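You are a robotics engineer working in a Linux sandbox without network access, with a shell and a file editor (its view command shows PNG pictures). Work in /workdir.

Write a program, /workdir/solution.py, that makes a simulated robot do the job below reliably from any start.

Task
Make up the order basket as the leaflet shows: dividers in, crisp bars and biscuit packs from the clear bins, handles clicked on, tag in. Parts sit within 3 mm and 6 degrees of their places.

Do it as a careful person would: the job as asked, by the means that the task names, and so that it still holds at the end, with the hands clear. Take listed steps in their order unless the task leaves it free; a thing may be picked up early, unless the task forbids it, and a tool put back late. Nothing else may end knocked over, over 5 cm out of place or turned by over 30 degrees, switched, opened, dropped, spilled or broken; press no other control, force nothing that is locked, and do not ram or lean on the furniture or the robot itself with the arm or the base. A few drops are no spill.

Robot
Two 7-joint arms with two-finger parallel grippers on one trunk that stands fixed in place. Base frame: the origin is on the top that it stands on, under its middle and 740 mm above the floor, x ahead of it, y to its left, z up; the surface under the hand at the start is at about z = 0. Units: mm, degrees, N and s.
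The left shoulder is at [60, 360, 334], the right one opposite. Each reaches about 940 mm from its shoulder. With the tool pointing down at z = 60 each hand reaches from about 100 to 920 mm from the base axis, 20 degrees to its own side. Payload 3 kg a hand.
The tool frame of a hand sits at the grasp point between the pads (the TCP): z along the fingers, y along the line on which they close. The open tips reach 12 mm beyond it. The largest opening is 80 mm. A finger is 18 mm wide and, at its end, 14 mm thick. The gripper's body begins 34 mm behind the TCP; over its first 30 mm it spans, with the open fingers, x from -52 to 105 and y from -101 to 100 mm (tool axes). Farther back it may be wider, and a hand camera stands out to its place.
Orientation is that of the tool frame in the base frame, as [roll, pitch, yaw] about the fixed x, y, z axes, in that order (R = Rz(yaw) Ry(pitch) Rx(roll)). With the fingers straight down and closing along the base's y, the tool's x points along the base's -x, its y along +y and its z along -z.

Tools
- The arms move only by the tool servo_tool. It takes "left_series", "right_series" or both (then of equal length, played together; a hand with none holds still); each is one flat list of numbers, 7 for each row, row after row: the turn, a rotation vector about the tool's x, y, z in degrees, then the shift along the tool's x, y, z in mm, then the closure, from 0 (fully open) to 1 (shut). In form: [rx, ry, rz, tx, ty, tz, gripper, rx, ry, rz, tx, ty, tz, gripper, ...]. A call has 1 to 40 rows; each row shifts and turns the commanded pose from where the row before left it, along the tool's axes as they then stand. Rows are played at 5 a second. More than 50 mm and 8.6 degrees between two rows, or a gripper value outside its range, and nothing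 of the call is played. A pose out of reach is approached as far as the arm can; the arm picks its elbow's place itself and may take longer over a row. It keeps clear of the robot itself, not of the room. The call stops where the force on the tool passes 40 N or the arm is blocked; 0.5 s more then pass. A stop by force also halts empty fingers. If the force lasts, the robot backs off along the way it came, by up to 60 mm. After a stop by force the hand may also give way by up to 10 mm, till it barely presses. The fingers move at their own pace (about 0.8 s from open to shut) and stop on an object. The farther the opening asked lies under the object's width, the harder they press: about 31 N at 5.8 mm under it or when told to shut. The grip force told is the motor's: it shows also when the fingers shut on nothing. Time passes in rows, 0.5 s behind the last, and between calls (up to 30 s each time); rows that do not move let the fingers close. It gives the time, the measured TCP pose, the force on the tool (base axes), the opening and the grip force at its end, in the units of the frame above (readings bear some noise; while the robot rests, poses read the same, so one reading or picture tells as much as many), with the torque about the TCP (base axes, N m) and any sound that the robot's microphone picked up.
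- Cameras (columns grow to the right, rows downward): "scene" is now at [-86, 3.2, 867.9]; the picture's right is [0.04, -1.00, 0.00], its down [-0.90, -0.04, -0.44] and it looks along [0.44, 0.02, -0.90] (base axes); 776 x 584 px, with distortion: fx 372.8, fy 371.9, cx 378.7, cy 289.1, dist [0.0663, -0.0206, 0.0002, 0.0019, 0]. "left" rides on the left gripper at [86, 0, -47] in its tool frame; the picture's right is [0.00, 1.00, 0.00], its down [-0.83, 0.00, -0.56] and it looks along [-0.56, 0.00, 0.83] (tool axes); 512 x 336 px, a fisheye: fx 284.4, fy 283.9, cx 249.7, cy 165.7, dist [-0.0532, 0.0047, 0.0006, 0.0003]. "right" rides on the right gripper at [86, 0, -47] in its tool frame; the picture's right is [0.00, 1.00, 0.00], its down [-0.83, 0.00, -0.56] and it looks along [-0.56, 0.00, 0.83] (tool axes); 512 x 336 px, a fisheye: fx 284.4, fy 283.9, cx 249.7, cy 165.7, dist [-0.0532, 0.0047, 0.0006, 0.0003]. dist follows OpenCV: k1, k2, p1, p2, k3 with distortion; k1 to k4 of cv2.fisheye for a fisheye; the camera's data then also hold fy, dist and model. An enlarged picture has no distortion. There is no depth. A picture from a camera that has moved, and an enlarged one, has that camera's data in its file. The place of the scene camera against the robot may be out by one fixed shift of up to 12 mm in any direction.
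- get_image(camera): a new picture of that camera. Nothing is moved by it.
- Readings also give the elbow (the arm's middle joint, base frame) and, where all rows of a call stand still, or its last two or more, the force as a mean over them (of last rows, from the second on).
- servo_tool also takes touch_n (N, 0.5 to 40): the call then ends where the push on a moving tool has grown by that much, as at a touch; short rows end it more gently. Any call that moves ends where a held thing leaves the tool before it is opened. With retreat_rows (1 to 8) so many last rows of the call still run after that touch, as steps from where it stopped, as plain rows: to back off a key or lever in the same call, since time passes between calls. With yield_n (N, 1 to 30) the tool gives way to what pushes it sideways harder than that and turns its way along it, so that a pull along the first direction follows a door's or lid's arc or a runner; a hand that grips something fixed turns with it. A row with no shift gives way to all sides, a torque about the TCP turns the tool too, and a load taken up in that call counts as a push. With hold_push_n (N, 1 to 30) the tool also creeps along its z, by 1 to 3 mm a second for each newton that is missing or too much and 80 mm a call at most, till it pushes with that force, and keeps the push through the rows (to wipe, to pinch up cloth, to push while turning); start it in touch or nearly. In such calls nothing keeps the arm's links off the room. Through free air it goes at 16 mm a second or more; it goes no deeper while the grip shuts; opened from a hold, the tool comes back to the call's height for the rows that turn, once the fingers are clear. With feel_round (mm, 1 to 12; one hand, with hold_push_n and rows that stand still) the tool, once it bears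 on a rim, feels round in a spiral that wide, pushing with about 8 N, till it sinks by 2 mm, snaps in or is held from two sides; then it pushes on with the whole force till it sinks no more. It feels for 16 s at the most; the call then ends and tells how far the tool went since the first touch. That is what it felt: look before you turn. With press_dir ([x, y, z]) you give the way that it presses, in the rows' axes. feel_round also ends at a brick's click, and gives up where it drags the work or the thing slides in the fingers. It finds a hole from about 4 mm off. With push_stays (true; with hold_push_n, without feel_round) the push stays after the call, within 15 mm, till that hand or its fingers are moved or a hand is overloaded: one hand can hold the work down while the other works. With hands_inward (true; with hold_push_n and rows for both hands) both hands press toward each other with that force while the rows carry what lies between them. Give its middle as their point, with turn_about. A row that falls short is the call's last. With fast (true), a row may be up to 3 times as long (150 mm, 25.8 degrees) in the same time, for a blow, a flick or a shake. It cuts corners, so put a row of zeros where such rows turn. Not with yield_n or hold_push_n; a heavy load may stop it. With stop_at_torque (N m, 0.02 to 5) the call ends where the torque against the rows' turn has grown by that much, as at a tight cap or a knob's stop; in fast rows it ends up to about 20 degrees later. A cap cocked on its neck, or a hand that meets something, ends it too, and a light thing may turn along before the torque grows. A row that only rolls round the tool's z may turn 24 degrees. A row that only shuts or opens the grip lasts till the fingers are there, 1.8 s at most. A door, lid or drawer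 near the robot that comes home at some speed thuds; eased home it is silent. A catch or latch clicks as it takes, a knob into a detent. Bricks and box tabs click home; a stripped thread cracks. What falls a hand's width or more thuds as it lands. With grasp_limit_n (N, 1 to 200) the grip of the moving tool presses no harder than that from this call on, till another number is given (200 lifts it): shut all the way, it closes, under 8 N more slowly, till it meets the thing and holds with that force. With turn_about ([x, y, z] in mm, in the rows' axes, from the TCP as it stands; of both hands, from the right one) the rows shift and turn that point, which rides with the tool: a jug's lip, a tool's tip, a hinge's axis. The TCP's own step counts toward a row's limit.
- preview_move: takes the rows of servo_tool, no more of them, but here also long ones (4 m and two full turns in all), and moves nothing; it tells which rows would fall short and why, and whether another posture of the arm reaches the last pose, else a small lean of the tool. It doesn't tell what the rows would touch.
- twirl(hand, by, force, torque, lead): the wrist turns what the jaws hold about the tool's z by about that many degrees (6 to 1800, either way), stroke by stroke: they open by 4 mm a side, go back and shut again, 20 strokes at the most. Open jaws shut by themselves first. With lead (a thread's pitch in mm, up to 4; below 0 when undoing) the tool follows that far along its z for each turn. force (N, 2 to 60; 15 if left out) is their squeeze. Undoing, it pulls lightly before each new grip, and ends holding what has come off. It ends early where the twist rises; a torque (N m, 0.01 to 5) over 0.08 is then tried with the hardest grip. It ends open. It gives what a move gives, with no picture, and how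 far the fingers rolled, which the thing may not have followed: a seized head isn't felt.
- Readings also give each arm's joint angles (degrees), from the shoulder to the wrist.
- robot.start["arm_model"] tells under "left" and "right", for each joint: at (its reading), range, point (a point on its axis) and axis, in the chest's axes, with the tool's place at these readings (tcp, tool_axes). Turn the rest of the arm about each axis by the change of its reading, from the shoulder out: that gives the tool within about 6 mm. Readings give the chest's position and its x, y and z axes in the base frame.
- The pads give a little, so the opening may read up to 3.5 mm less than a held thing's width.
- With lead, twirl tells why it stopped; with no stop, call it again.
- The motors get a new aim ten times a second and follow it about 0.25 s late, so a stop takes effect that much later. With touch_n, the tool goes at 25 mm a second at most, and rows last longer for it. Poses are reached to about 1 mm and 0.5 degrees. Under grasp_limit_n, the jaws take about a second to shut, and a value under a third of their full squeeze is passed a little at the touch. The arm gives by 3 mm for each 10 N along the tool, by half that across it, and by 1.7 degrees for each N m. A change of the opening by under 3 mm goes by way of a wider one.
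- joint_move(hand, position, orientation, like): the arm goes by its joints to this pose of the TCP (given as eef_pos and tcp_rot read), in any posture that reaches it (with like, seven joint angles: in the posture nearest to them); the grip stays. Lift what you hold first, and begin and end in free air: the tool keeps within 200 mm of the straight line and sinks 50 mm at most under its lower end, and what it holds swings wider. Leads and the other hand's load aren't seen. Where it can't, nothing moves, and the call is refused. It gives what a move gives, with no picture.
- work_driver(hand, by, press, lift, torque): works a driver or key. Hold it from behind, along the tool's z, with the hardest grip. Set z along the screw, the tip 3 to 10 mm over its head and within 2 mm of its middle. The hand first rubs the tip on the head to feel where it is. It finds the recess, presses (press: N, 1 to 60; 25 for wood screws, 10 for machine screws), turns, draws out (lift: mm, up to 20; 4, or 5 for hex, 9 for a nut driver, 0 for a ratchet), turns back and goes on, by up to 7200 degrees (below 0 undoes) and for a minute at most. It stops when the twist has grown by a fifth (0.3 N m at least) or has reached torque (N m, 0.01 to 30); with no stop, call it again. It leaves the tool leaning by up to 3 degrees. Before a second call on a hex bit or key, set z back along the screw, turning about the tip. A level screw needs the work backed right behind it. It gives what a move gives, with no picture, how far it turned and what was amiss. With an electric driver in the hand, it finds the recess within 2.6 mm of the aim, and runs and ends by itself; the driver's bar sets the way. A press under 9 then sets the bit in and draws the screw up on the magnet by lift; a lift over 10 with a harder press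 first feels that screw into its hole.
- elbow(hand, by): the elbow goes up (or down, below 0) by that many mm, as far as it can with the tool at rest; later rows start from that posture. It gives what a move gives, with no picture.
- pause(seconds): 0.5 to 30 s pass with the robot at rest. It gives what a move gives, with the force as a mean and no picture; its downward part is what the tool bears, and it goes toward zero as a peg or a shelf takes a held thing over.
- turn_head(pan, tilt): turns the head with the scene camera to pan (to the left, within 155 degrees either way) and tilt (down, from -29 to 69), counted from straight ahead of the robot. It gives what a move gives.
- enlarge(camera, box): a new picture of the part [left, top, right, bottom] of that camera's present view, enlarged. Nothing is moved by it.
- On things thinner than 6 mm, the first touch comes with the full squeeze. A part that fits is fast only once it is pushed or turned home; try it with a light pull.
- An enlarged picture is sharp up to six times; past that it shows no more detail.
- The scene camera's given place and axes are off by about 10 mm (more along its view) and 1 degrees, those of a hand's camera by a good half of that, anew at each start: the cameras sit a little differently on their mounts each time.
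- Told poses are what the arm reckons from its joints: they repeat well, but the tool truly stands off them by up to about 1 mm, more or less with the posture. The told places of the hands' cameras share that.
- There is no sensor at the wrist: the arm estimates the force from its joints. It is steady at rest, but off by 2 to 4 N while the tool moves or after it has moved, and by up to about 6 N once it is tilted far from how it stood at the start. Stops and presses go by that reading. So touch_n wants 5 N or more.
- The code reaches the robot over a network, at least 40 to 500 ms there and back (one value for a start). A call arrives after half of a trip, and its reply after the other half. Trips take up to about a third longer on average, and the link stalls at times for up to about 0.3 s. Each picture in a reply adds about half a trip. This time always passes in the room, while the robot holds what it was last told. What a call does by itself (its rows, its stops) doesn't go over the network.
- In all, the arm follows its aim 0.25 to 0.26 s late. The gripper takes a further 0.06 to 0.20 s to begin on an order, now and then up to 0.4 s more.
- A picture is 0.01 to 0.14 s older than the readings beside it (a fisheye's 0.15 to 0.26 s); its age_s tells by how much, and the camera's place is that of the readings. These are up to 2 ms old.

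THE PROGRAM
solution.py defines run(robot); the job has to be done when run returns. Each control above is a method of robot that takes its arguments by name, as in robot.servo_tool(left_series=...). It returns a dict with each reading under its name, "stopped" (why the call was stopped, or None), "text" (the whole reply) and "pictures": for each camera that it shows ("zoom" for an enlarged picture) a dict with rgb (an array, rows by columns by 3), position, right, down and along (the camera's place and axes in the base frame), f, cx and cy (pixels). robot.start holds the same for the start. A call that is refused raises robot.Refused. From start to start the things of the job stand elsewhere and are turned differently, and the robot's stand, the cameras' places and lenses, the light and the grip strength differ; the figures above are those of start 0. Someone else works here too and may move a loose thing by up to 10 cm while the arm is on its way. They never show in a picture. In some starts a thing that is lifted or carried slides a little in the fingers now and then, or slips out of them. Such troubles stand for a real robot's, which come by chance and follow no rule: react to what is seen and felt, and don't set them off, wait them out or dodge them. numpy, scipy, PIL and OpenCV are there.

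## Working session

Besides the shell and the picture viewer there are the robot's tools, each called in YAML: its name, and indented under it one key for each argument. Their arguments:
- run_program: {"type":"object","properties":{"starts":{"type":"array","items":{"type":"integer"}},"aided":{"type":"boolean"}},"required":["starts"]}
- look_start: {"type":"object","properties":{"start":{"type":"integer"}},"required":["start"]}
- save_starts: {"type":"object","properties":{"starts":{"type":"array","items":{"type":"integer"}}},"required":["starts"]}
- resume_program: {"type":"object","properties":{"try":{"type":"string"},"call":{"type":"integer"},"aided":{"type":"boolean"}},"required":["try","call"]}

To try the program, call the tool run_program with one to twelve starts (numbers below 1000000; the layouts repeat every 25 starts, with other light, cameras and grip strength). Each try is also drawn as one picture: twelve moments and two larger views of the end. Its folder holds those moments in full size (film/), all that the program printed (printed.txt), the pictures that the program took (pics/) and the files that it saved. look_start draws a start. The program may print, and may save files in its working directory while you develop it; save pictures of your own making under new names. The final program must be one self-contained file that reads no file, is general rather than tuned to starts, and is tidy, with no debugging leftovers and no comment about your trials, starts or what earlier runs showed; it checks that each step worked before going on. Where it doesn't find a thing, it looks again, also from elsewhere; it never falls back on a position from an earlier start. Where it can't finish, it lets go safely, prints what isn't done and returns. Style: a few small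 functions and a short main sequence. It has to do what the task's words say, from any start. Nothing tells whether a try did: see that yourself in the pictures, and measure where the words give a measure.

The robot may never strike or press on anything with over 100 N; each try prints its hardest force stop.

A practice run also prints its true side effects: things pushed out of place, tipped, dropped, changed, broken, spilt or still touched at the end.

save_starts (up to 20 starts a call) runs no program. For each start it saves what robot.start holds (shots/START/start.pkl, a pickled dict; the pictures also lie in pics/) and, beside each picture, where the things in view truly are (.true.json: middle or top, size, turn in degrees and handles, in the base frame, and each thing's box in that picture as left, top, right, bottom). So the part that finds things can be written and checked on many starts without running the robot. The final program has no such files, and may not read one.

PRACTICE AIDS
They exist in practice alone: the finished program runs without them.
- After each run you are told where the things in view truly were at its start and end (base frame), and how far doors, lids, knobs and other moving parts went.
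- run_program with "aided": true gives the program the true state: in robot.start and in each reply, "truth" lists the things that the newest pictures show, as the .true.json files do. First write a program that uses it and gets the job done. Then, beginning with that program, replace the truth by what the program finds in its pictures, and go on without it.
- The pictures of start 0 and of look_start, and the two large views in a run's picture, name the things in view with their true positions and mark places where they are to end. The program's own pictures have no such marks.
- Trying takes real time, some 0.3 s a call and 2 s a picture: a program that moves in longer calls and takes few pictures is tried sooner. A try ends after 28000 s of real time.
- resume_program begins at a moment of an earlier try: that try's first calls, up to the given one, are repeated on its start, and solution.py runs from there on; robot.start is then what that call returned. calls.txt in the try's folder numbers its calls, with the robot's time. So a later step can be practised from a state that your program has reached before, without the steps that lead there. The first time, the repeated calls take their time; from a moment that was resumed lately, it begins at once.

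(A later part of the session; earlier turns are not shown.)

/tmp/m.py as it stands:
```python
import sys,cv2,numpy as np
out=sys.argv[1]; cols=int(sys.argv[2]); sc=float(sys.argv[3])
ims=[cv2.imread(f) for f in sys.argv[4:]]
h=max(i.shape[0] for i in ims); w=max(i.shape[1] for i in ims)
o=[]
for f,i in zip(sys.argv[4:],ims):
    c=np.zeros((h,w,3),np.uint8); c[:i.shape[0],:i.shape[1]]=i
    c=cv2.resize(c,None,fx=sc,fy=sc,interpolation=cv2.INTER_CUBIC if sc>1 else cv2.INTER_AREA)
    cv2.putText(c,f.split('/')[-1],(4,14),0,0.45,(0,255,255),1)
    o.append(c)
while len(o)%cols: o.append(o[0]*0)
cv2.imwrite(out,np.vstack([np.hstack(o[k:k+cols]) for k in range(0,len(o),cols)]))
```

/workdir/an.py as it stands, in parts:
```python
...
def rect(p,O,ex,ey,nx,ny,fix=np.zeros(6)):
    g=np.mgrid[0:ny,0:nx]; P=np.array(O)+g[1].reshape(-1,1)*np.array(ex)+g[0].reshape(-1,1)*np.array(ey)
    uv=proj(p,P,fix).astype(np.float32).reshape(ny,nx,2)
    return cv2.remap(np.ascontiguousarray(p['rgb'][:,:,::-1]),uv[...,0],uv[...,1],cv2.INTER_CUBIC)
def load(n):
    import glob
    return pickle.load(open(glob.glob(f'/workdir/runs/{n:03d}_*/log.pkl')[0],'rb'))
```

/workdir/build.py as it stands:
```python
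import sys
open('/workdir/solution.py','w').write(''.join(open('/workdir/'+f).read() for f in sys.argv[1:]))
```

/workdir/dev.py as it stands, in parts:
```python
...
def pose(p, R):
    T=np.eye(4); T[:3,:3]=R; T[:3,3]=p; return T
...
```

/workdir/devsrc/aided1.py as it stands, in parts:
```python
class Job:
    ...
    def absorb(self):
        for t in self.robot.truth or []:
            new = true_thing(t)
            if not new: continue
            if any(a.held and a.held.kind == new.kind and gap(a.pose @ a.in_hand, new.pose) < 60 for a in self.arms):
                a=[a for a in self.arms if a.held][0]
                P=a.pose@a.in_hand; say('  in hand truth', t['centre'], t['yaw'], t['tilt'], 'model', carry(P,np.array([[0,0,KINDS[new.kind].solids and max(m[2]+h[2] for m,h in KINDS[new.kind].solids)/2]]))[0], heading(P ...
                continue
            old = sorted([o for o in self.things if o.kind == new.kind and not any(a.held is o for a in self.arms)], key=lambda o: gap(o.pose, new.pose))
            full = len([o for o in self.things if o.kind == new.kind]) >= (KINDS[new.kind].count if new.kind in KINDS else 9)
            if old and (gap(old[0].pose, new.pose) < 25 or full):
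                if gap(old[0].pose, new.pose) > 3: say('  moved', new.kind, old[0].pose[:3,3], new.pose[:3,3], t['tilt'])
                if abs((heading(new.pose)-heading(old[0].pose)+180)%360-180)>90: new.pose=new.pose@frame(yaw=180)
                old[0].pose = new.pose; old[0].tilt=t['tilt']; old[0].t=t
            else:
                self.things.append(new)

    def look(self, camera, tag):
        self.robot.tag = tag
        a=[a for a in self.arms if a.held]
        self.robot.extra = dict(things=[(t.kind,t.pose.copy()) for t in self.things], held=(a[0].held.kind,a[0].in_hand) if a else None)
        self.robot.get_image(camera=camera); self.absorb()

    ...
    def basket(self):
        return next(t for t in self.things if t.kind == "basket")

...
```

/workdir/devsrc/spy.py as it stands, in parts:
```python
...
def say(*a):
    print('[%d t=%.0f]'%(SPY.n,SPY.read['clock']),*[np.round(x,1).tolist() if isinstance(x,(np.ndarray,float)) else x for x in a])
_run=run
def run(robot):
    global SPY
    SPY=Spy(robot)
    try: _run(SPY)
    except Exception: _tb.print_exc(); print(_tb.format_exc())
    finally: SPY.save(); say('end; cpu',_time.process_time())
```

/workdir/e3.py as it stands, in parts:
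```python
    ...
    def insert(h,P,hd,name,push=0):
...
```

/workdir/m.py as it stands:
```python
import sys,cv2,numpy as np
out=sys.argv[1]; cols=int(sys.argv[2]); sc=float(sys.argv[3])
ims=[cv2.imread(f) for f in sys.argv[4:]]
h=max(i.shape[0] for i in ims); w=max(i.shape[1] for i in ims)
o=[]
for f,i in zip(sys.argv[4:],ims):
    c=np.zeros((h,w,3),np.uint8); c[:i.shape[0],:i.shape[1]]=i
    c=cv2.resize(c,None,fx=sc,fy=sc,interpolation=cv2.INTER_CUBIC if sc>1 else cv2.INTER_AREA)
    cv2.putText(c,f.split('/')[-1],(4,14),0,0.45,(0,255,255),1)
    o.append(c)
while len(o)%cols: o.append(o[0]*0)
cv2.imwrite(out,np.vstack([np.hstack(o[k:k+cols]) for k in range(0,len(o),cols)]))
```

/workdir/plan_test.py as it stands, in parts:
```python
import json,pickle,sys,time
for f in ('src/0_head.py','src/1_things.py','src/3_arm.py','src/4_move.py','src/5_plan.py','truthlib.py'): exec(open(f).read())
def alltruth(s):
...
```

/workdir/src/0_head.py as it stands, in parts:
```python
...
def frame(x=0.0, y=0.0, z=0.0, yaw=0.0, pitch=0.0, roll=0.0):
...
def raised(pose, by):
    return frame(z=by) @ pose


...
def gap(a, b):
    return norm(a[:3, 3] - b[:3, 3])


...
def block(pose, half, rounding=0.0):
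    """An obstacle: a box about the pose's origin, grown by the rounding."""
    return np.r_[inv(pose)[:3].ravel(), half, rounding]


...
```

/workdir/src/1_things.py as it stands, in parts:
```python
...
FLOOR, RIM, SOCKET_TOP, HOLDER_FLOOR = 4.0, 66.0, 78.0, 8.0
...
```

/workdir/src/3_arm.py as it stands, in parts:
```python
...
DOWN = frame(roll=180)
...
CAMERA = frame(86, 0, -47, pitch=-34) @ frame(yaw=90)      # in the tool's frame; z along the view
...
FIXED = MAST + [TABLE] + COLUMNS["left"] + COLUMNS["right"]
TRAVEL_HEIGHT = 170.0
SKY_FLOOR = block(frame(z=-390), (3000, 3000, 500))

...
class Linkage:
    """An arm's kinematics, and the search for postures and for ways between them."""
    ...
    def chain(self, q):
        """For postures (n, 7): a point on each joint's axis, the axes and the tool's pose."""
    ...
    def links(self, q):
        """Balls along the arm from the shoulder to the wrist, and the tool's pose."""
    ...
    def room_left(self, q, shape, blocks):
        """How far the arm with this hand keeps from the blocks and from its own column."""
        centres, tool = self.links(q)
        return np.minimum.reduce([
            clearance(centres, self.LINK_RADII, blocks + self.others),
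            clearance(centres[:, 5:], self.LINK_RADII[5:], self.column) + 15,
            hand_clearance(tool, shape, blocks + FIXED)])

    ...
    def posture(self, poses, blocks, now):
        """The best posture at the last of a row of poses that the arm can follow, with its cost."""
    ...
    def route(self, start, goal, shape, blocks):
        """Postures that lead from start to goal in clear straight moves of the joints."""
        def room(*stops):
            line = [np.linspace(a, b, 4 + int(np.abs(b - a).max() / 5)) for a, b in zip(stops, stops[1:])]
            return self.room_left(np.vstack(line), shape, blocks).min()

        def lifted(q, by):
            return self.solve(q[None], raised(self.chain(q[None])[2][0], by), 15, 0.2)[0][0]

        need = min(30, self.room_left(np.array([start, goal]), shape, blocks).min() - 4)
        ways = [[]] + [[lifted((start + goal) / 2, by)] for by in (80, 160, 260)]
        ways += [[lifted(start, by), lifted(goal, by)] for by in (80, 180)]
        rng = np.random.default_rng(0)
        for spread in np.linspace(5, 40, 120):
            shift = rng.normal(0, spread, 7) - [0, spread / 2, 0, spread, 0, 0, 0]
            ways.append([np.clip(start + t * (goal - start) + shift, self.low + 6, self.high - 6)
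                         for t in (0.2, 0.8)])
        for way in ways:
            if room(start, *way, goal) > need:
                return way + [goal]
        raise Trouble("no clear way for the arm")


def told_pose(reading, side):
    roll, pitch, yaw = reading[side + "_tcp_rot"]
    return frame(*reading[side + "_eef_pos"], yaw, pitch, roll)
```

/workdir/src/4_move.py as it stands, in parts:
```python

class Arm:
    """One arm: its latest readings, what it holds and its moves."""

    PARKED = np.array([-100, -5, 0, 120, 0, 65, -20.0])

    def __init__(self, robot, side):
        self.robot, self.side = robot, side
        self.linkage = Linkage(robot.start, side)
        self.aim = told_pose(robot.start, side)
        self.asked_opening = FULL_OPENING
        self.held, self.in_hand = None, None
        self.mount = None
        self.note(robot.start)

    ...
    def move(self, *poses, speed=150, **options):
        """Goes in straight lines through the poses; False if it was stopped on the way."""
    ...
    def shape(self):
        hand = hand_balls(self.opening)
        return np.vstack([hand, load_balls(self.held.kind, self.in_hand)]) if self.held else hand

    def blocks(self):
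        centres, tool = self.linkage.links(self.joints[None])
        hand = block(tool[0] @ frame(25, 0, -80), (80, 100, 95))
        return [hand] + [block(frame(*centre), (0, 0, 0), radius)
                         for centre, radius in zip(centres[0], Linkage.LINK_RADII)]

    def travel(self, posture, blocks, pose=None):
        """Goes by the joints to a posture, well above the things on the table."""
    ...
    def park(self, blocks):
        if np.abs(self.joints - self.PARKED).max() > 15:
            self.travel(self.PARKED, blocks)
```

View /workdir/v/a.png

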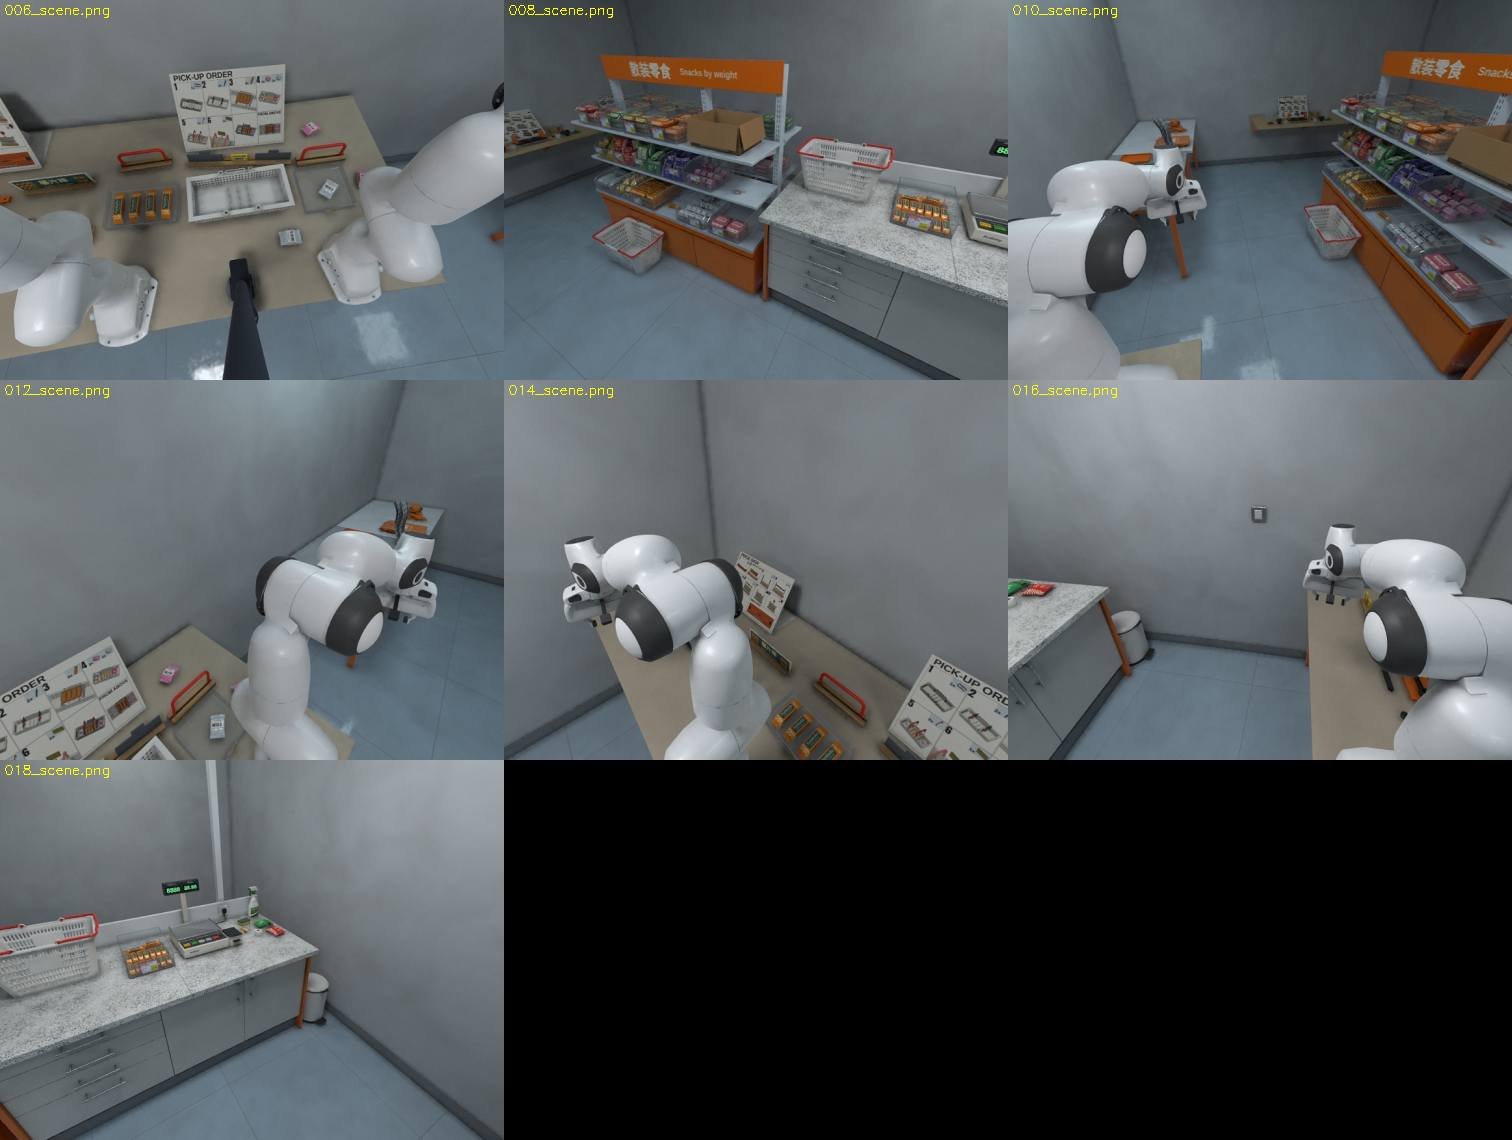

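```bash
cd /workdir; rm -f v/a.png; P=runs/011_start7/pics; python3 m.py v/a.png 3 1 $P/010_left.png $P/017_left.png $P/019_left.png $P/045_left.png $P/052_left.png $P/054_left.png $P/228_right.png $P/236_right.png $P/261_right.png $P/265_right.png $P/275_right.png $P/320_left.png
```

```text
[ WARN:0@0.010] global loadsave.cpp:275 findDecoder imread_('runs/011_start7/pics/010_left.png'): can't open/read file: check file path/integrity
[ WARN:0@0.010] global loadsave.cpp:275 findDecoder imread_('runs/011_start7/pics/017_left.png'): can't open/read file: check file path/integrity
[ WARN:0@0.010] global loadsave.cpp:275 findDecoder imread_('runs/011_start7/pics/019_left.png'): can't open/read file: check file path/integrity
[ WARN:0@0.023] global loadsave.cpp:275 findDecoder imread_('runs/011_start7/pics/054_left.png'): can't open/read file: check file path/integrity
[ WARN:0@0.023] global loadsave.cpp:275 findDecoder imread_('runs/011_start7/pics/228_right.png'): can't open/read file: check file path/integrity
[ WARN:0@0.023] global loadsave.cpp:275 findDecoder imread_('runs/011_start7/pics/236_right.png'): can't open/read file: check file path/integrity
[ WARN:0@0.023] global loadsave.cpp:275 findDecoder imread_('runs/011_start7/pics/261_right.png'): can't open/read file: check file path/integrity
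[ WARN:0@0.023] global loadsave.cpp:275 findDecoder imread_('runs/011_start7/pics/265_right.png'): can't open/read file: check file path/integrity
[ WARN:0@0.023] global loadsave.cpp:275 findDecoder imread_('runs/011_start7/pics/275_right.png'): can't open/read file: check file path/integrity
[ WARN:0@0.023] global loadsave.cpp:275 findDecoder imread_('runs/011_start7/pics/320_left.png'): can't open/read file: check file path/integrity
Traceback (most recent call last):
  File "/workdir/m.py", line 4, in <module>
    h=max(i.shape[0] for i in ims); w=max(i.shape[1] for i in ims)
  File "/workdir/m.py", line 4, in <genexpr>
    h=max(i.shape[0] for i in ims); w=max(i.shape[1] for i in ims)
          ^^^^^^^
AttributeError: 'NoneType' object has no attribute 'shape'
```

View /workdir/v/a.png

```text
The path /workdir/v/a.png does not exist. Please provide a valid path.
```

```bash
cd /workdir; ls runs/011_start7/pics | grep png | tr '\n' ' '; echo; ls runs/011_start7; python3 -c "
import pickle
L=pickle.load(open('runs/011_start7/log.pkl','rb')); print([(l['n'],l['name'],l['tag']) for l in L])"; sed -n 1,30p runs/011_start7/calls.txt; cat runs/011_start7/pics/045_left.json
```

```text
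000_left.png 000_right.png 000_scene.png 006_scene.png 012_left.png 021_left.png 023_left.png 030_left.png 034_left.png 043_left.png 045_left.png 052_left.png 057_left.png 066_left.png 068_left.png 074_left.png 087_right.png 091_scene.png 099_right.png 103_scene.png 111_right.png 114_scene.png 122_right.png 125_scene.png 133_right.png 136_scene.png 144_right.png 147_scene.png 155_right.png 158_scene.png 166_right.png 169_scene.png 176_right.png 180_scene.png 188_left.png 193_scene.png 201_left.png 206_scene.png 214_left.png 219_scene.png 227_left.png 232_scene.png 240_left.png 245_scene.png 253_left.png 258_scene.png 262_right.png 271_right.png 273_right.png 278_right.png 281_right.png 290_right.png 292_right.png 297_right.png 301_right.png 310_right.png 312_right.png 319_right.png 327_left.png 335_left.png 337_left.png 347_left.png 350_left.png 357_left.png 359_left.png 365_left.png 369_scene.png 
calls.txt
film
film.png
log.pkl
pics
printed.txt
solution.py
[(5, 'scene', 'survey'), (10, 'left', 'pick divider'), (17, 'left', 'put divider'), (19, 'left', 'putlow divider'), (24, 'left', 'check divider'), (27, 'left', 'pick divider'), (34, 'left', 'put divider'), (36, 'left', 'putlow divider'), (41, 'left', 'check divider'), (45, 'left', 'pick bar'), (52, 'left', 'put bar'), (54, 'left', 'putlow bar'), (59, 'left', 'check bar'), (69, 'right', 'trouble'), (72, 'scene', 'trouble'), (79, 'right', 'trouble'), (82, 'scene', 'trouble'), (89, 'right', 'trouble'), (92, 'scene', 'trouble'), (99, 'right', 'trouble'), (102, 'scene', 'trouble'), (109, 'right', 'trouble'), (112, 'scene', 'trouble'), (119, 'right', 'trouble'), (122, 'scene', 'trouble'), (129, 'right', 'trouble'), (132, 'scene', 'trouble'), (139, 'right', 'trouble'), (142, 'scene', 'trouble'), (149, 'right', 'trouble'), (152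, 'scene', 'trouble'), (160, 'left', 'trouble'), (164, 'scene', 'trouble'), (172, 'left', 'trouble'), (176, 'scene', 'trouble'), (184, 'left', 'trouble'), (188, 'scene', 'trouble'), (196, 'left', 'trouble'), (200, 'scene', 'trouble'), (208, 'left', 'trouble'), (212, 'scene', 'trouble'), (220, 'left', 'trouble'), (224, 'scene', 'trouble'), (228, 'right', 'pick peach'), (236, 'right', 'put peach'), (238, 'right', 'putlow peach'), (243, 'right', 'check peach'), (246, 'right', 'pick peach'), (254, 'right', 'put peach'), (256, 'right', 'putlow peach'), (261, 'right', 'check peach'), (265, 'right', 'pick handle'), (273, 'right', 'put handle'), (275, 'right', 'putlow handle'), (282, 'right', 'check handle'), (289, 'left', 'pick handle'), (297, 'left', 'put handle'), (299, 'left', 'putlow handle'), (308, 'left', 'check handle'), (311, 'left', 'pick tag'), (318, 'left', 'put tag'), (320, 'left', 'putlow tag'), (325, 'left', 'check tag'), (329, 'scene', 'end')]
1 2.5 s joint_move
2 5.0 s joint_move
3 8.3 s joint_move
4 10.8 s joint_move
5 10.9 s get_image
6 12.9 s servo_tool
7 15.6 s joint_move
8 17.9 s joint_move
9 20.3 s joint_move
10 20.5 s get_image
11 22.2 s servo_tool
12 24.3 s servo_tool
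13 25.4 s servo_tool
14 26.7 s servo_tool
15 28.3 s servo_tool
16 31.5 s joint_move
17 31.7 s get_image
18 33.0 s servo_tool
19 33.2 s get_image
20 37.9 s servo_tool
21 39.5 s servo_tool
22 41.7 s servo_tool
23 43.0 s servo_tool
24 43.2 s get_image
25 44.5 s servo_tool
26 48.1 s joint_move
27 48.3 s get_image
28 50.0 s servo_tool
29 52.1 s servo_tool
30 53.2 s servo_tool
{"position": [410.0, -112.2, 201.3], "right": [0.0144, -0.9999, -0.001], "down": [-0.8252, -0.0124, 0.5647], "along": [-0.5647, -0.0072, -0.8253], "f": 284.4, "cx": 249.7, "cy": 165.7, "fy": 283.9, "dist": [-0.0532, 0.0047, 0.0006, 0.0003], "model": "fisheye", "age_s": 0.236}
```

```bash
cd /workdir; cat > logs.py <<'E'
import glob,pickle,cv2,numpy as np,os
def load(n):
    d=glob.glob(f'/workdir/runs/{n:03d}_*')[0]
    L=pickle.load(open(d+'/log.pkl','rb')); F=sorted((f for f in glob.glob(d+'/pics/*.png') if not os.path.basename(f).startswith('000_')),key=lambda f:int(os.path.basename(f).split('_')[0]))
    assert len(F)==len(L),(len(F),len(L))
    for l,f in zip(L,F): l['file']=f
    return L
def pic(l):
    return dict(l['pic'],rgb=cv2.imread(l['file'])[:,:,::-1].copy())
def sheet(ims,cols,out='/workdir/v/a.png',sc=1,names=None):
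    h=max(i.shape[0] for i in ims); w=max(i.shape[1] for i in ims); o=[]
    for k,i in enumerate(ims):
        c=np.zeros((h,w,3),np.uint8); c[:i.shape[0],:i.shape[1]]=i if i.ndim==3 else i[...,None]
        if sc!=1: c=cv2.resize(c,None,fx=sc,fy=sc,interpolation=cv2.INTER_CUBIC if sc>1 else cv2.INTER_AREA)
        if names: cv2.putText(c,str(names[k]),(4,14),0,0.45,(255,255,0),1)
        o.append(c)
    while len(o)%cols: o.append(o[0]*0)
    cv2.imwrite(out,np.vstack([np.hstack(o[k:k+cols]) for k in range(0,len(o),cols)])[:,:,::-1])
E
rm -f v/a.png; python3 -c "
from logs import *
L={l['n']:l for l in load(11)}
ns=(10,17,19,45,52,54,228,236,261,265,275,320)
sheet([pic(L[n])['rgb'] for n in ns],3,names=[L[n]['tag'] for n in ns])"
```

```text
(no output)
```

View /workdir/v/a.png

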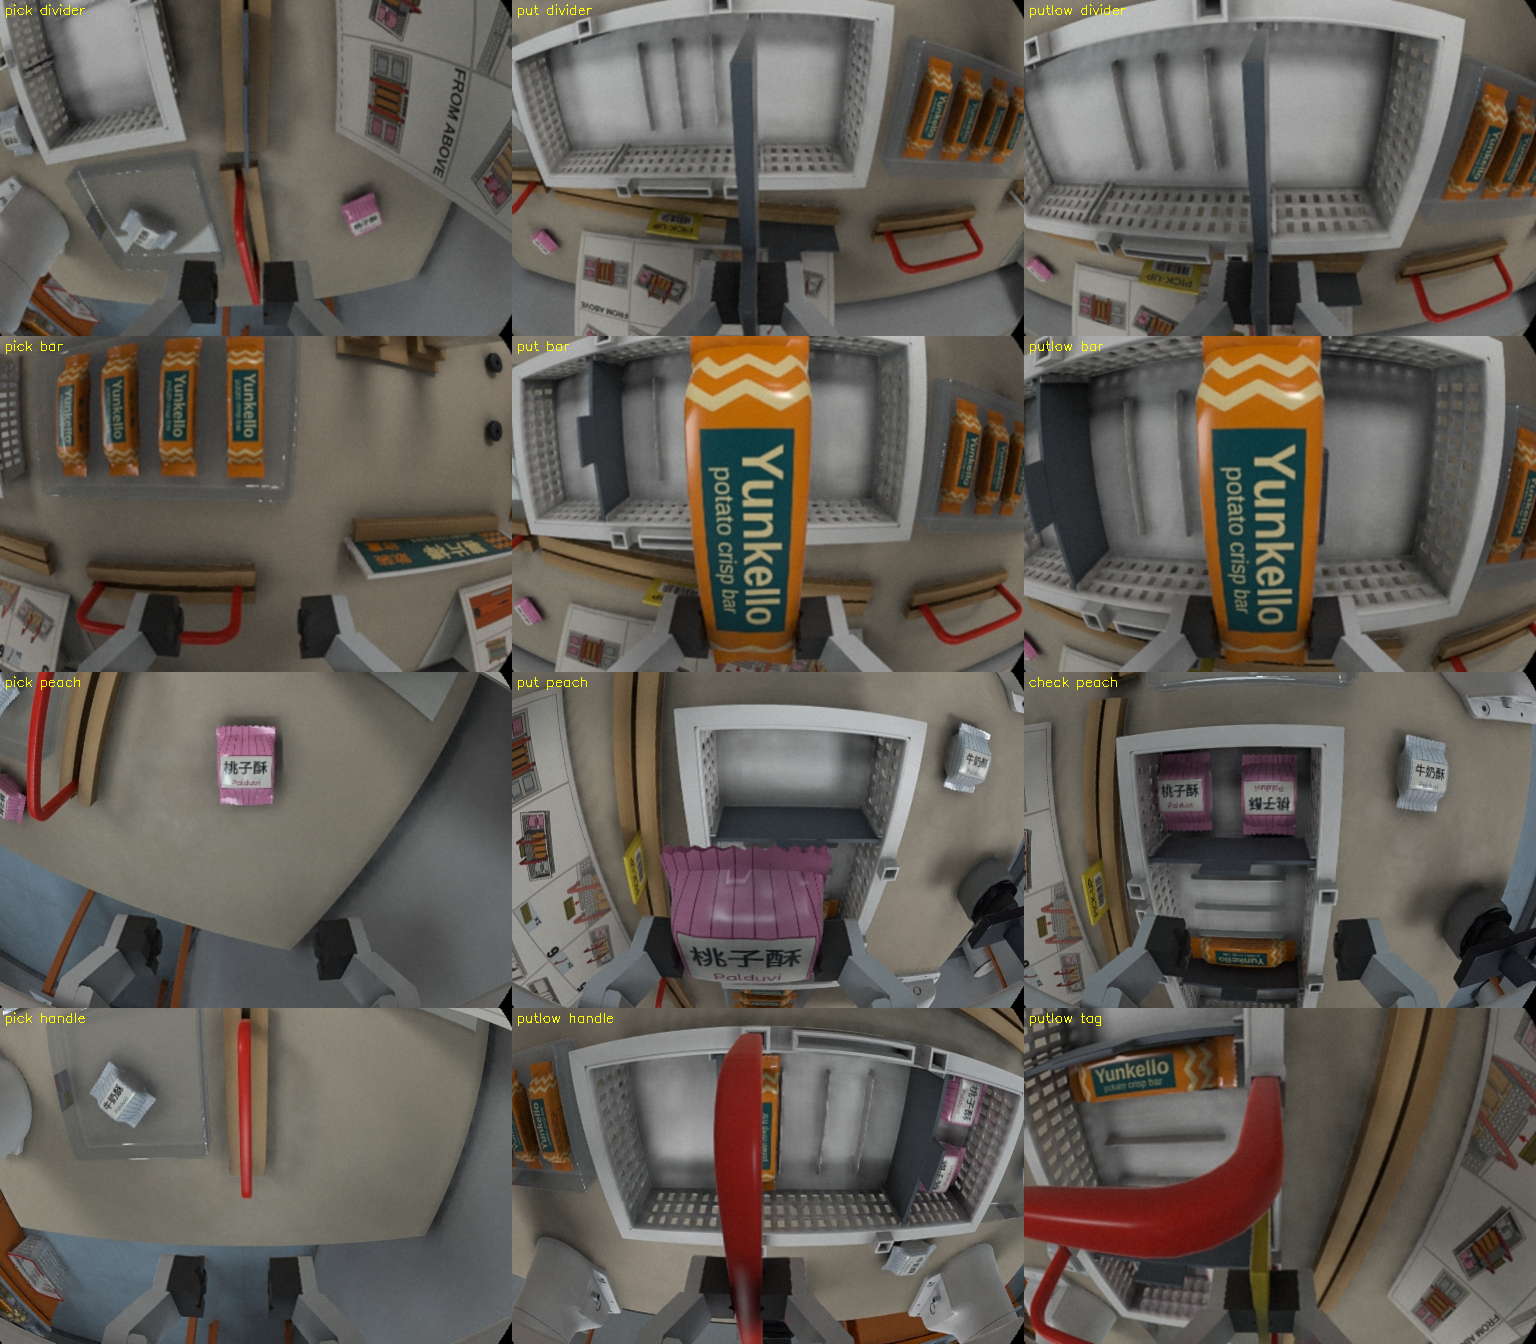

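```bash
cd /workdir; cat > /tmp/col.py <<'E'
import sys,json,pickle; sys.path.insert(0,'/workdir')
from an import *
from logs import sheet
ims=[]
for s in (1,2,9,12,13,19,26,33):
    st=pickle.load(open(f'shots/{s}/start.pkl','rb')); p=st['pictures']['scene']
    T=json.load(open(f'shots/{s}/pics/000_scene.true.json'))['things']
    b=[t for t in T if 'order basket' in t['name']]; y=b[0]['centre'][1] if b else -400
    im=rect(p,[700,y+750,30],[0,-2,0],[-2,0,0],750,370)[:,:,::-1].astype(float)
    med=np.median(im[100:330,150:600].reshape(-1,3),0); print(s,med)
    ims.append(np.clip(im/med*[140,130,110],0,255).astype(np.uint8))
sheet(ims,2)
E
rm -f v/a.png; python3 /tmp/col.py
```

```text
1 [113. 109.  97.]
2 [102. 103.  99.]
9 [62. 59. 52.]
12 [129. 121. 112.]
13 [116. 114. 106.]
19 [128. 120. 105.]
26 [101. 100.  92.]
33 [121. 118. 110.]
```

View /workdir/v/a.png

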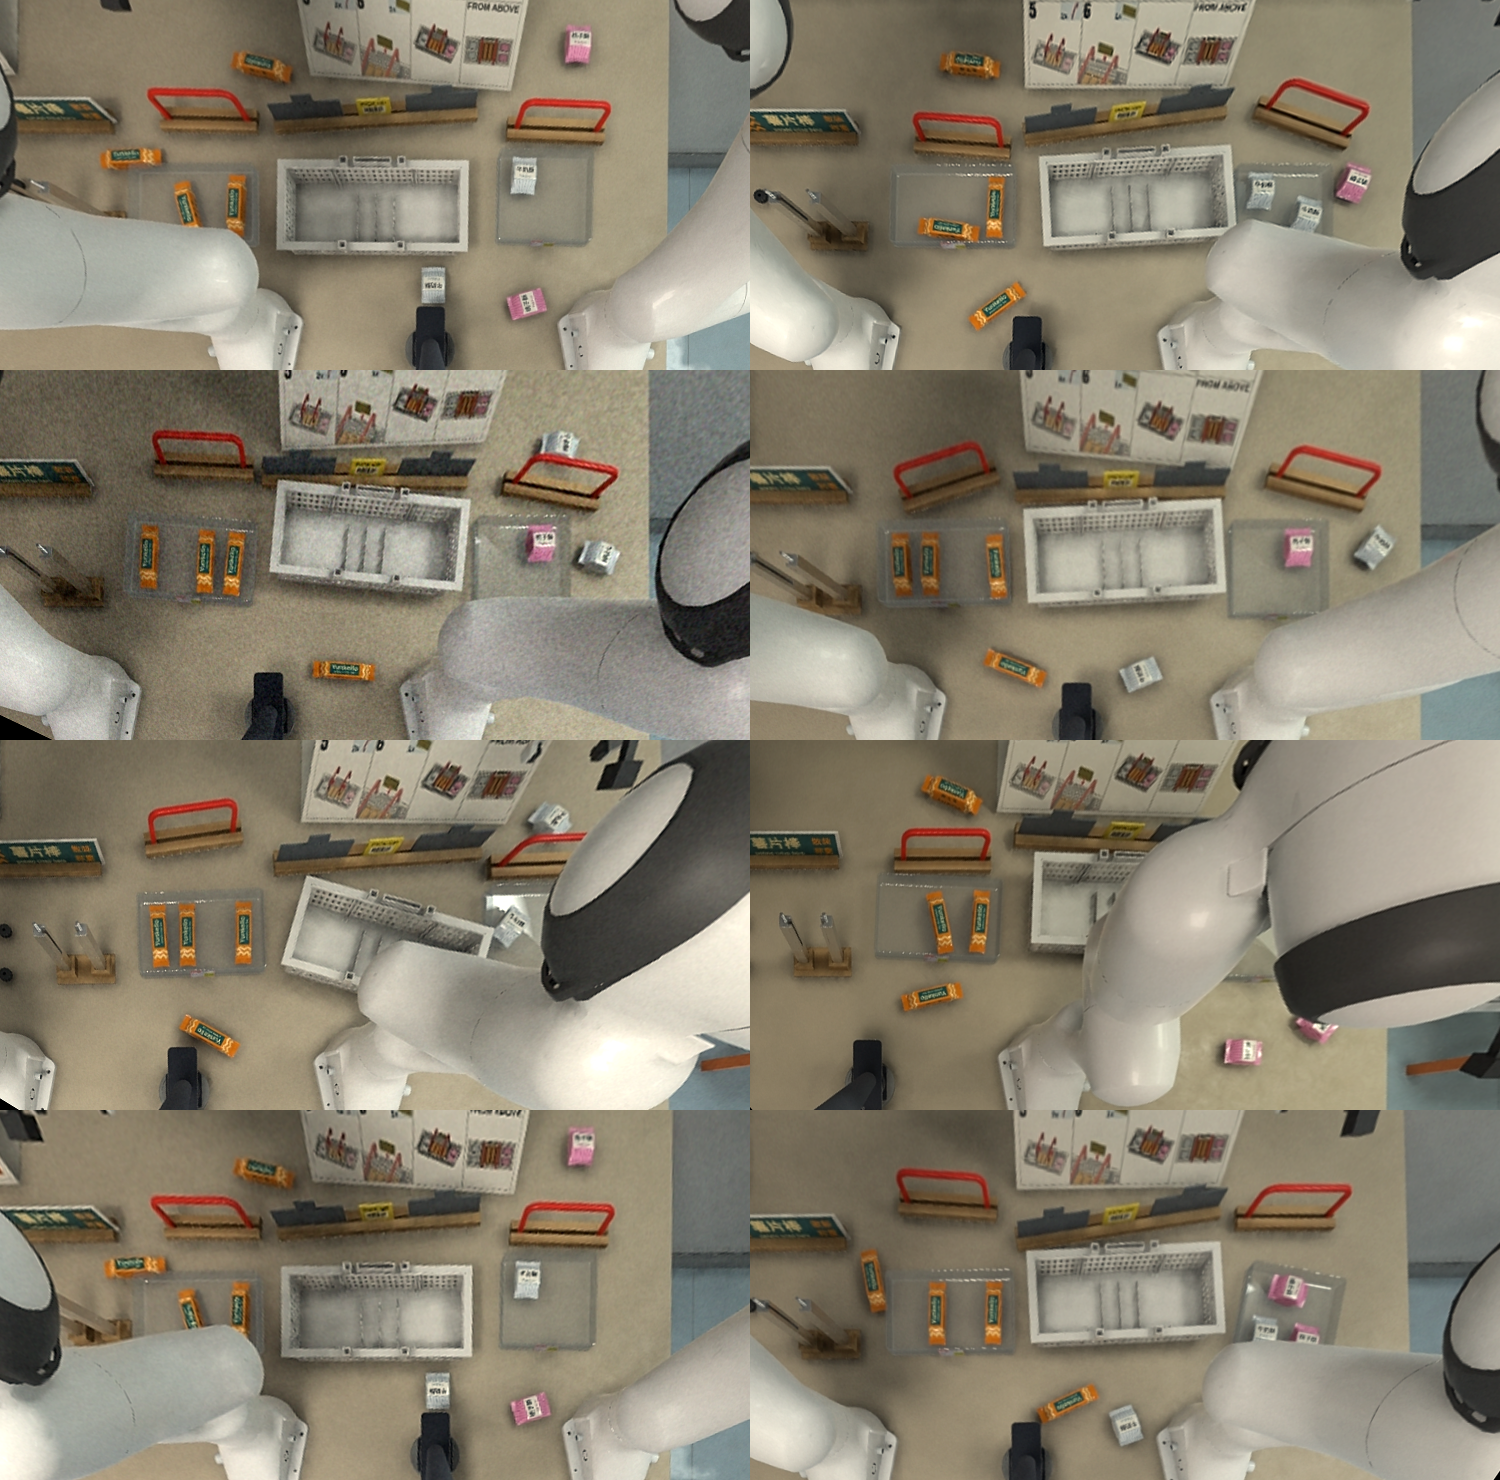

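```bash
cd /workdir; rm -f v/a.png; python3 -c "
import an
from logs import sheet
for n in (6,7,8,10):
    L=an.load(n); print(n,[(i,l['tag'],l['cam'],l['pic']['rgb'].shape[:2]) for i,l in enumerate(L)])
"
```

```text
6 [(0, 'b0', 'right', (336, 512)), (1, 'b1', 'right', (336, 512)), (2, 'b2', 'right', (336, 512)), (3, 'b3', 'right', (336, 512)), (4, 'b4', 'right', (336, 512)), (5, 'b5', 'right', (336, 512)), (6, 'b6', 'right', (336, 512))]
7 [(0, 'sockfar', 'right', (336, 512)), (1, 'sockfar', 'right', (512, 512)), (2, 'pocket', 'right', (336, 512)), (3, 'pocket', 'right', (512, 512)), (4, 'slotfar', 'right', (336, 512)), (5, 'slotfar', 'right', (512, 512)), (6, 'socknear', 'right', (336, 512)), (7, 'socknear', 'right', (512, 512)), (8, 'slotnear', 'right', (336, 512)), (9, 'slotnear', 'right', (512, 512)), (10, 'slotface', 'right', (336, 512)), (11, 'slotface', 'right', (512, 512)), (12, 'sockface', 'right', (512, 512)), (13, 'leaf', 'right', (336, 512)), (14, 'leaf', 'right', (512, 512)), (15, 'leaf', 'right', (512, 512)), (16, 'leaf', 'right', (512, 512)), (17, 'div above', 'right', (336, 512)), (18, 'div at', 'right', (336, 512)), (19, 'div shut', 'right', (336, 512)), (20, 'div held', 'right', (336, 512)), (21, 'div', 'scene', (584, 776)), (22, 'tag above', 'right', (336, 512)), (23, 'tag at', 'right', (336, 512)), (24, 'tag shut', 'right', (336, 512)), (25, 'tag held', 'right', (336, 512)), (26, 'tag', 'scene', (584, 776)), (27, 'handle above', 'right', (336, 512)), (28, 'handle at', 'right', (336, 512)), (29, 'handle shut', 'right', (336, 512)), (30, 'handle held', 'right', (336, 512)), (31, 'handle', 'scene', (584, 776)), (32, 'hand', 'scene', (584, 776)), (33, 'hand', 'scene', (584, 776))]
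8 [(0, 'div above', 'right', (336, 512)), (1, 'div hover', 'right', (336, 512)), (2, 'div above', 'right', (336, 512)), (3, 'div hover', 'right', (336, 512)), (4, 'bar above', 'left', (336, 512)), (5, 'bar hover', 'left', (336, 512)), (6, 'bar dropped', 'left', (336, 512)), (7, 'bar above', 'left', (336, 512)), (8, 'bar hover', 'left', (336, 512)), (9, 'bar dropped', 'left', (336, 512)), (10, 'bar above', 'left', (336, 512)), (11, 'bar hover', 'left', (336, 512)), (12, 'bar dropped', 'left', (336, 512)), (13, 'milk above', 'right', (336, 512)), (14, 'milk hover', 'right', (336, 512)), (15, 'milk dropped', 'right', (336, 512)), (16, 'peach above', 'right', (336, 512)), (17, 'peach hover', 'right', (336, 512)), (18, 'peach dropped', 'right', (336, 512)), (19, 'handle above', 'right', (336, 512)), (20, 'handle hover', 'right', (336, 512)), (21, 'tag above', 'right', (336, 512)), (22, 'tag hover', 'right', (336, 512)), (23, 'end', 'scene', (584, 776)), (24, 'mast', 'left', (336, 512)), (25, 'mast', 'left', (336, 512))]
10 [(0, 'mast', 'right', (336, 512)), (1, 'mast', 'right', (336, 512)), (2, 'mast', 'right', (336, 512)), (3, 'hand', 'right', (336, 512)), (4, 'hand', 'right', (336, 512)), (5, 'posts', 'left', (336, 512)), (6, 'posts', 'left', (336, 512)), (7, 'bars', 'left', (336, 512)), (8, 'bars', 'left', (336, 512)), (9, 'bar', 'left', (512, 512)), (10, 'bars', 'left', (336, 512)), (11, 'milk', 'right', (336, 512)), (12, 'milk', 'right', (512, 512)), (13, 'peach', 'right', (336, 512))]
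```

```bash
cd /workdir; rm -f v/a.png; python3 -c "
import an
from logs import sheet
L=an.load(10); K=an.load(7)
sheet([L[i]['pic']['rgb'] for i in (9,11,12)]+[K[i]['pic']['rgb'] for i in (1,3,28)]+[an.load(8)[i]['pic']['rgb'] for i in (15,22,3)],3)
"
```

```text
(no output)
```

View /workdir/v/a.png

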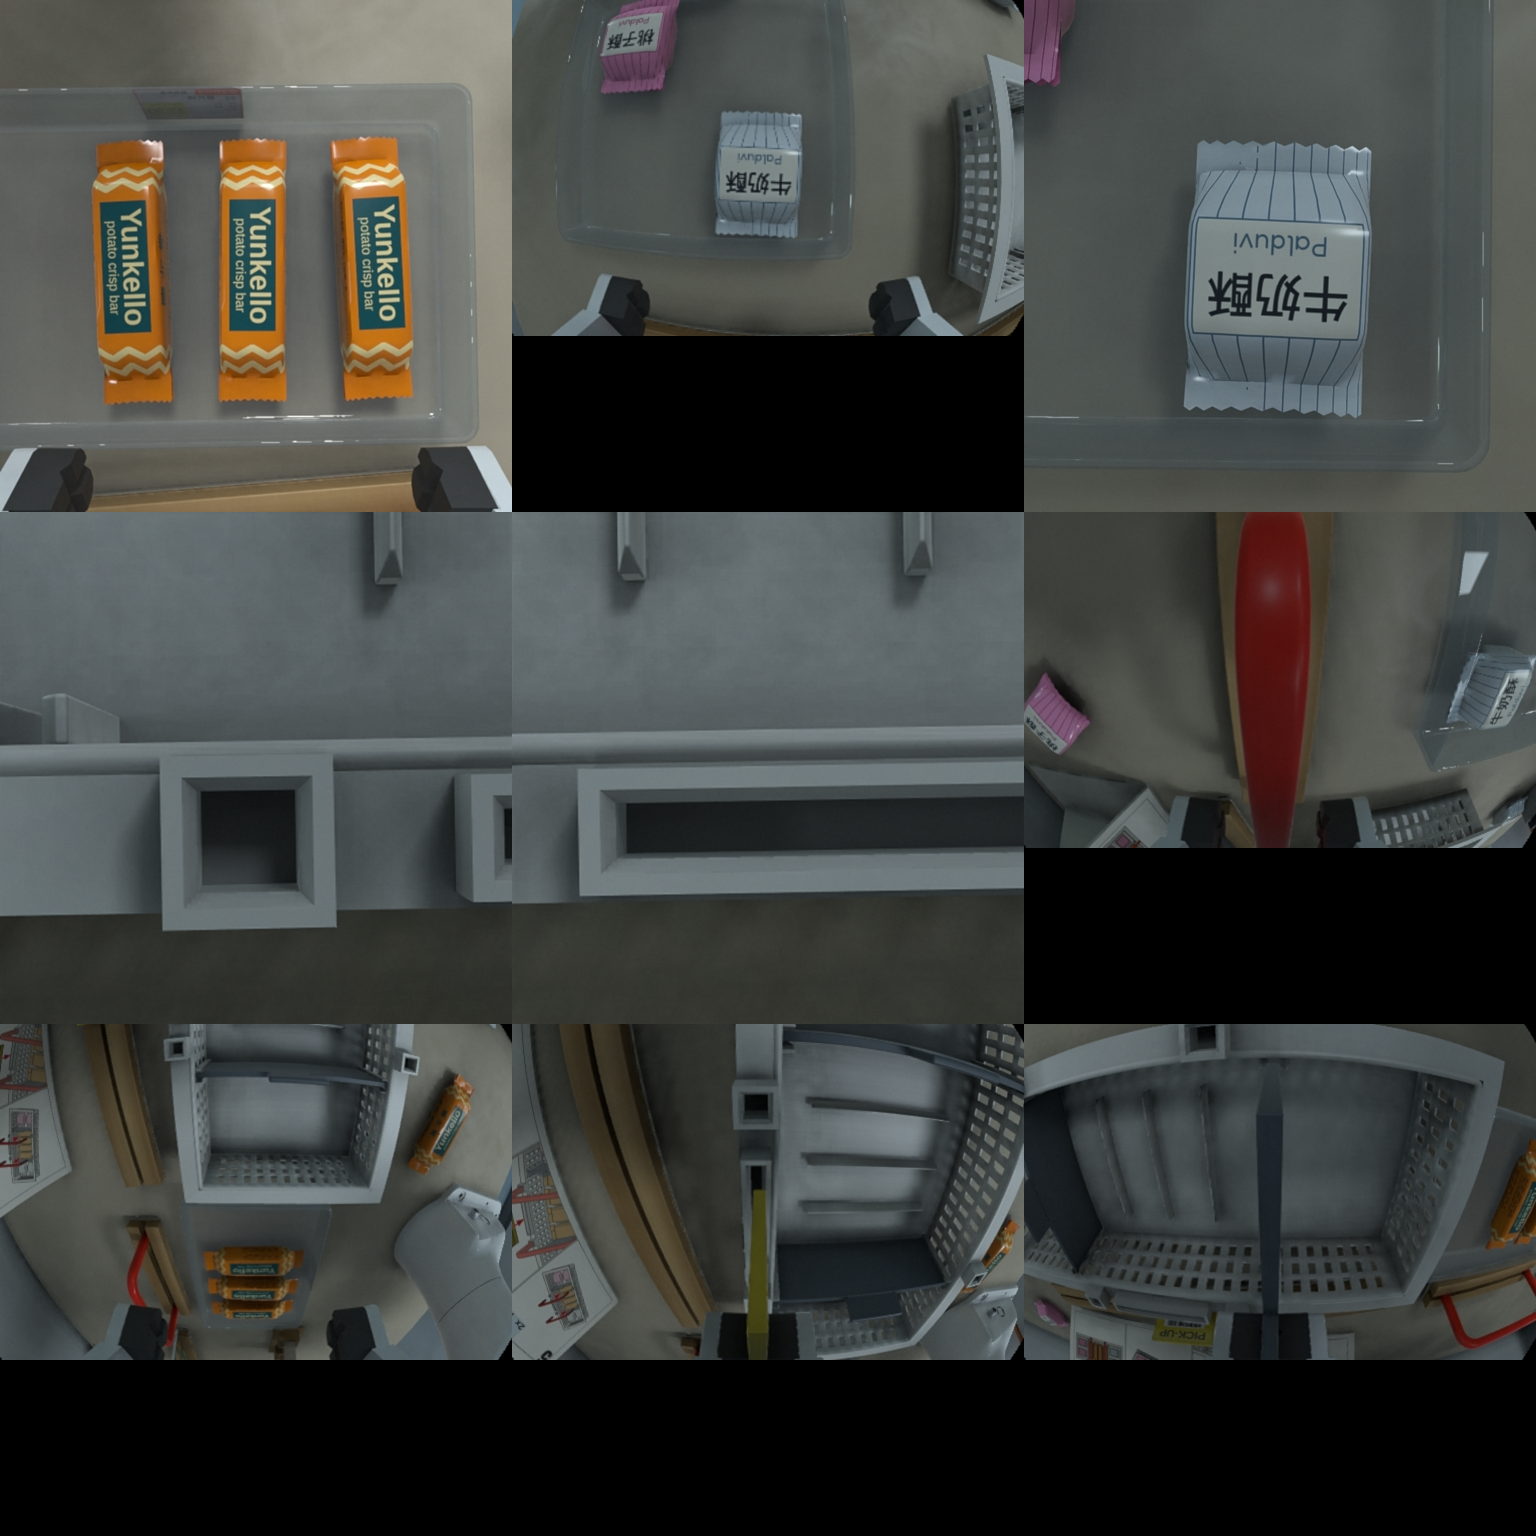

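```bash
cd /workdir; python3 - <<'E'
import pickle,numpy as np
st=pickle.load(open('shots/0/start.pkl','rb'))
for f in ('src/0_head.py','src/1_things.py','src/3_arm.py'): exec(open(f).read())
for side,y in (('left',360),('right',-360)):
  L=Linkage(st,side)
  for q in ([0,0,0,98,0,116,0],[0,-5,0,104,0,113,0],[0,0,0,100,0,112,0]):
    T=L.chain(np.array([q],float))[2][0]; C=T@CAMERA
    print(side,q,T[:3,3].round(),C[:3,3].round(),C[:3,2].round(2),C[:3,0].round(2))
print(st['pictures']['right']['position'],(told_pose(st,'right')@CAMERA).round(3),st['pictures']['right']['down'])
E
```

```text
left [0, 0, 0, 98, 0, 116, 0] [491. 360. 457.] [446. 360. 545.] [ 0. -0. -1.] [ 0.  1. -0.]
left [0, -5, 0, 104, 0, 113, 0] [472. 360. 455.] [424. 360. 541.] [ 0.04 -0.   -1.  ] [ 0.  1. -0.]
left [0, 0, 0, 100, 0, 112, 0] [500. 360. 442.] [452. 360. 528.] [ 0.04 -0.   -1.  ] [ 0.  1. -0.]
right [0, 0, 0, 98, 0, 116, 0] [ 491. -360.  457.] [ 447. -360.  544.] [-0. -0. -1.] [ 0.  1. -0.]
right [0, -5, 0, 104, 0, 113, 0] [ 472. -360.  455.] [ 424. -360.  541.] [ 0.03 -0.   -1.  ] [ 0.  1. -0.]
right [0, 0, 0, 100, 0, 112, 0] [ 500. -360.  442.] [ 452. -360.  528.] [ 0.03 -0.   -1.  ] [ 0.  1. -0.]
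[518.6 -81.2 356.8] [[ -0.      0.829   0.559 519.   ]
 [  1.      0.      0.    -80.6  ]
 [  0.      0.559  -0.829 355.7  ]
 [  0.      0.      0.      1.   ]] [ 0.8273 -0.0009  0.5619]
```

```bash
cd /workdir; python3 - <<'E'
p='src/4_move.py'; s=open(p).read()
s=s.replace("    PARKED = np.array([-100, -5, 0, 120, 0, 65, -20.0])\n\n","")
s=s.replace("class Arm:","""LOOKOUTS = [np.array([swing, 0, 0, 100, 0, 112, 0.0]) for swing in (60, 15, -35, -90)]
PARKED = LOOKOUTS[-1]


class Arm:""").replace("self.PARKED","PARKED")
s=s.replace('''    def blocks(self):
        centres, tool = self.linkage.links(self.joints[None])
        hand = block(tool[0] @ frame(25, 0, -80), (80, 100, 95))
        return [hand] + [block(frame(*centre), (0, 0, 0), radius)
                         for centre, radius in zip(centres[0], Linkage.LINK_RADII)]
''','''    def blocks(self):
        centres, tool = self.linkage.links(self.joints[None])
        hand = block(tool[0] @ frame(25, 0, -80), (80, 100, 95), 25)
        return [hand] + [block(frame(*centre), (0, 0, 0), radius + 25)
                         for centre, radius in zip(centres[0], Linkage.LINK_RADII)]
''')
open(p,'w').write(s)
p='src/3_arm.py'; s=open(p).read()
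s=s.replace("TRAVEL_HEIGHT = 170.0\nSKY_FLOOR = block(frame(z=-390), (3000, 3000, 500))","TRAVEL_HEIGHT = 200.0\nSKY_FLOOR = block(frame(z=-350), (3000, 3000, 500))")
s=s.replace('''        need = min(30, self.room_left(np.array([start, goal]), shape, blocks).min() - 4)
''','''        at_start, at_goal = self.room_left(np.array([start, goal]), shape, blocks)
        need = max(min(30, at_start - 4, at_goal - 4), min(at_start - 1, 0))
''')
open(p,'w').write(s)
s=open('devsrc/aided1.py').read()
s=s[:s.index("def run(robot):")]+'''
def run(robot):
    job = Job(robot)
    HIGH = block(frame(z=-230), (3000, 3000, 500))
    left, right = job.arms
    for arm in job.arms: arm.move(raised(arm.pose, max(1, 350-arm.pose[2,3])))
    for arm, other in (job.arms, job.arms[::-1]):
        arm.park([HIGH] + other.blocks())
    job.look('scene', 'survey')
    for arm, other in (job.arms, job.arms[::-1]):
        for q in LOOKOUTS[::-1] if arm is right else LOOKOUTS[-2::-1]:
            if np.abs(q-arm.joints).max()>5: arm.travel(q, [HIGH]+other.blocks())
            job.look(arm.side, 'survey')
        if arm is left: arm.park([HIGH]+other.blocks())
    for arm, other in (job.arms[::-1], job.arms):
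        n=0
        for turn, u in ((0,-100),(-90,0),(0,100),(90,0)):
            target = (job.basket.pose @ frame(u,0,RIM))[:3,3]
            back = np.degrees(np.arctan2(*(arm.linkage.points[0]-target)[1::-1]))
            for pitch in (20,0,34,-10):
                T = frame(*target, back+turn) @ DOWN @ frame(pitch=pitch-34) @ frame(yaw=90) @ frame(z=-360) @ inv(CAMERA)
                f = arm.linkage.posture([T], [HIGH]+other.blocks(), arm.joints)
                if f and f[1]<2: break
            else: say('no view',arm.side,turn,u); continue
            arm.travel(f[0],[HIGH]+other.blocks(),T); job.look(arm.side,'calib'); n+=1
            if turn==-90: job.look(arm.side,'again')
        say(arm.side,n,'views')
        if arm is right: arm.park([HIGH]+other.blocks())
'''
s=s.replace("            if gap(old[0].pose, new.pose) > 3: say","            if 0: say")
open('devsrc/exp3.py','w').write(s)
E
python3 build.py src/0_head.py src/1_things.py src/3_arm.py src/4_move.py src/5_plan.py truthlib.py devsrc/exp3.py devsrc/spy.py; python3 -c "import solution"
```

```text
(no output)
```

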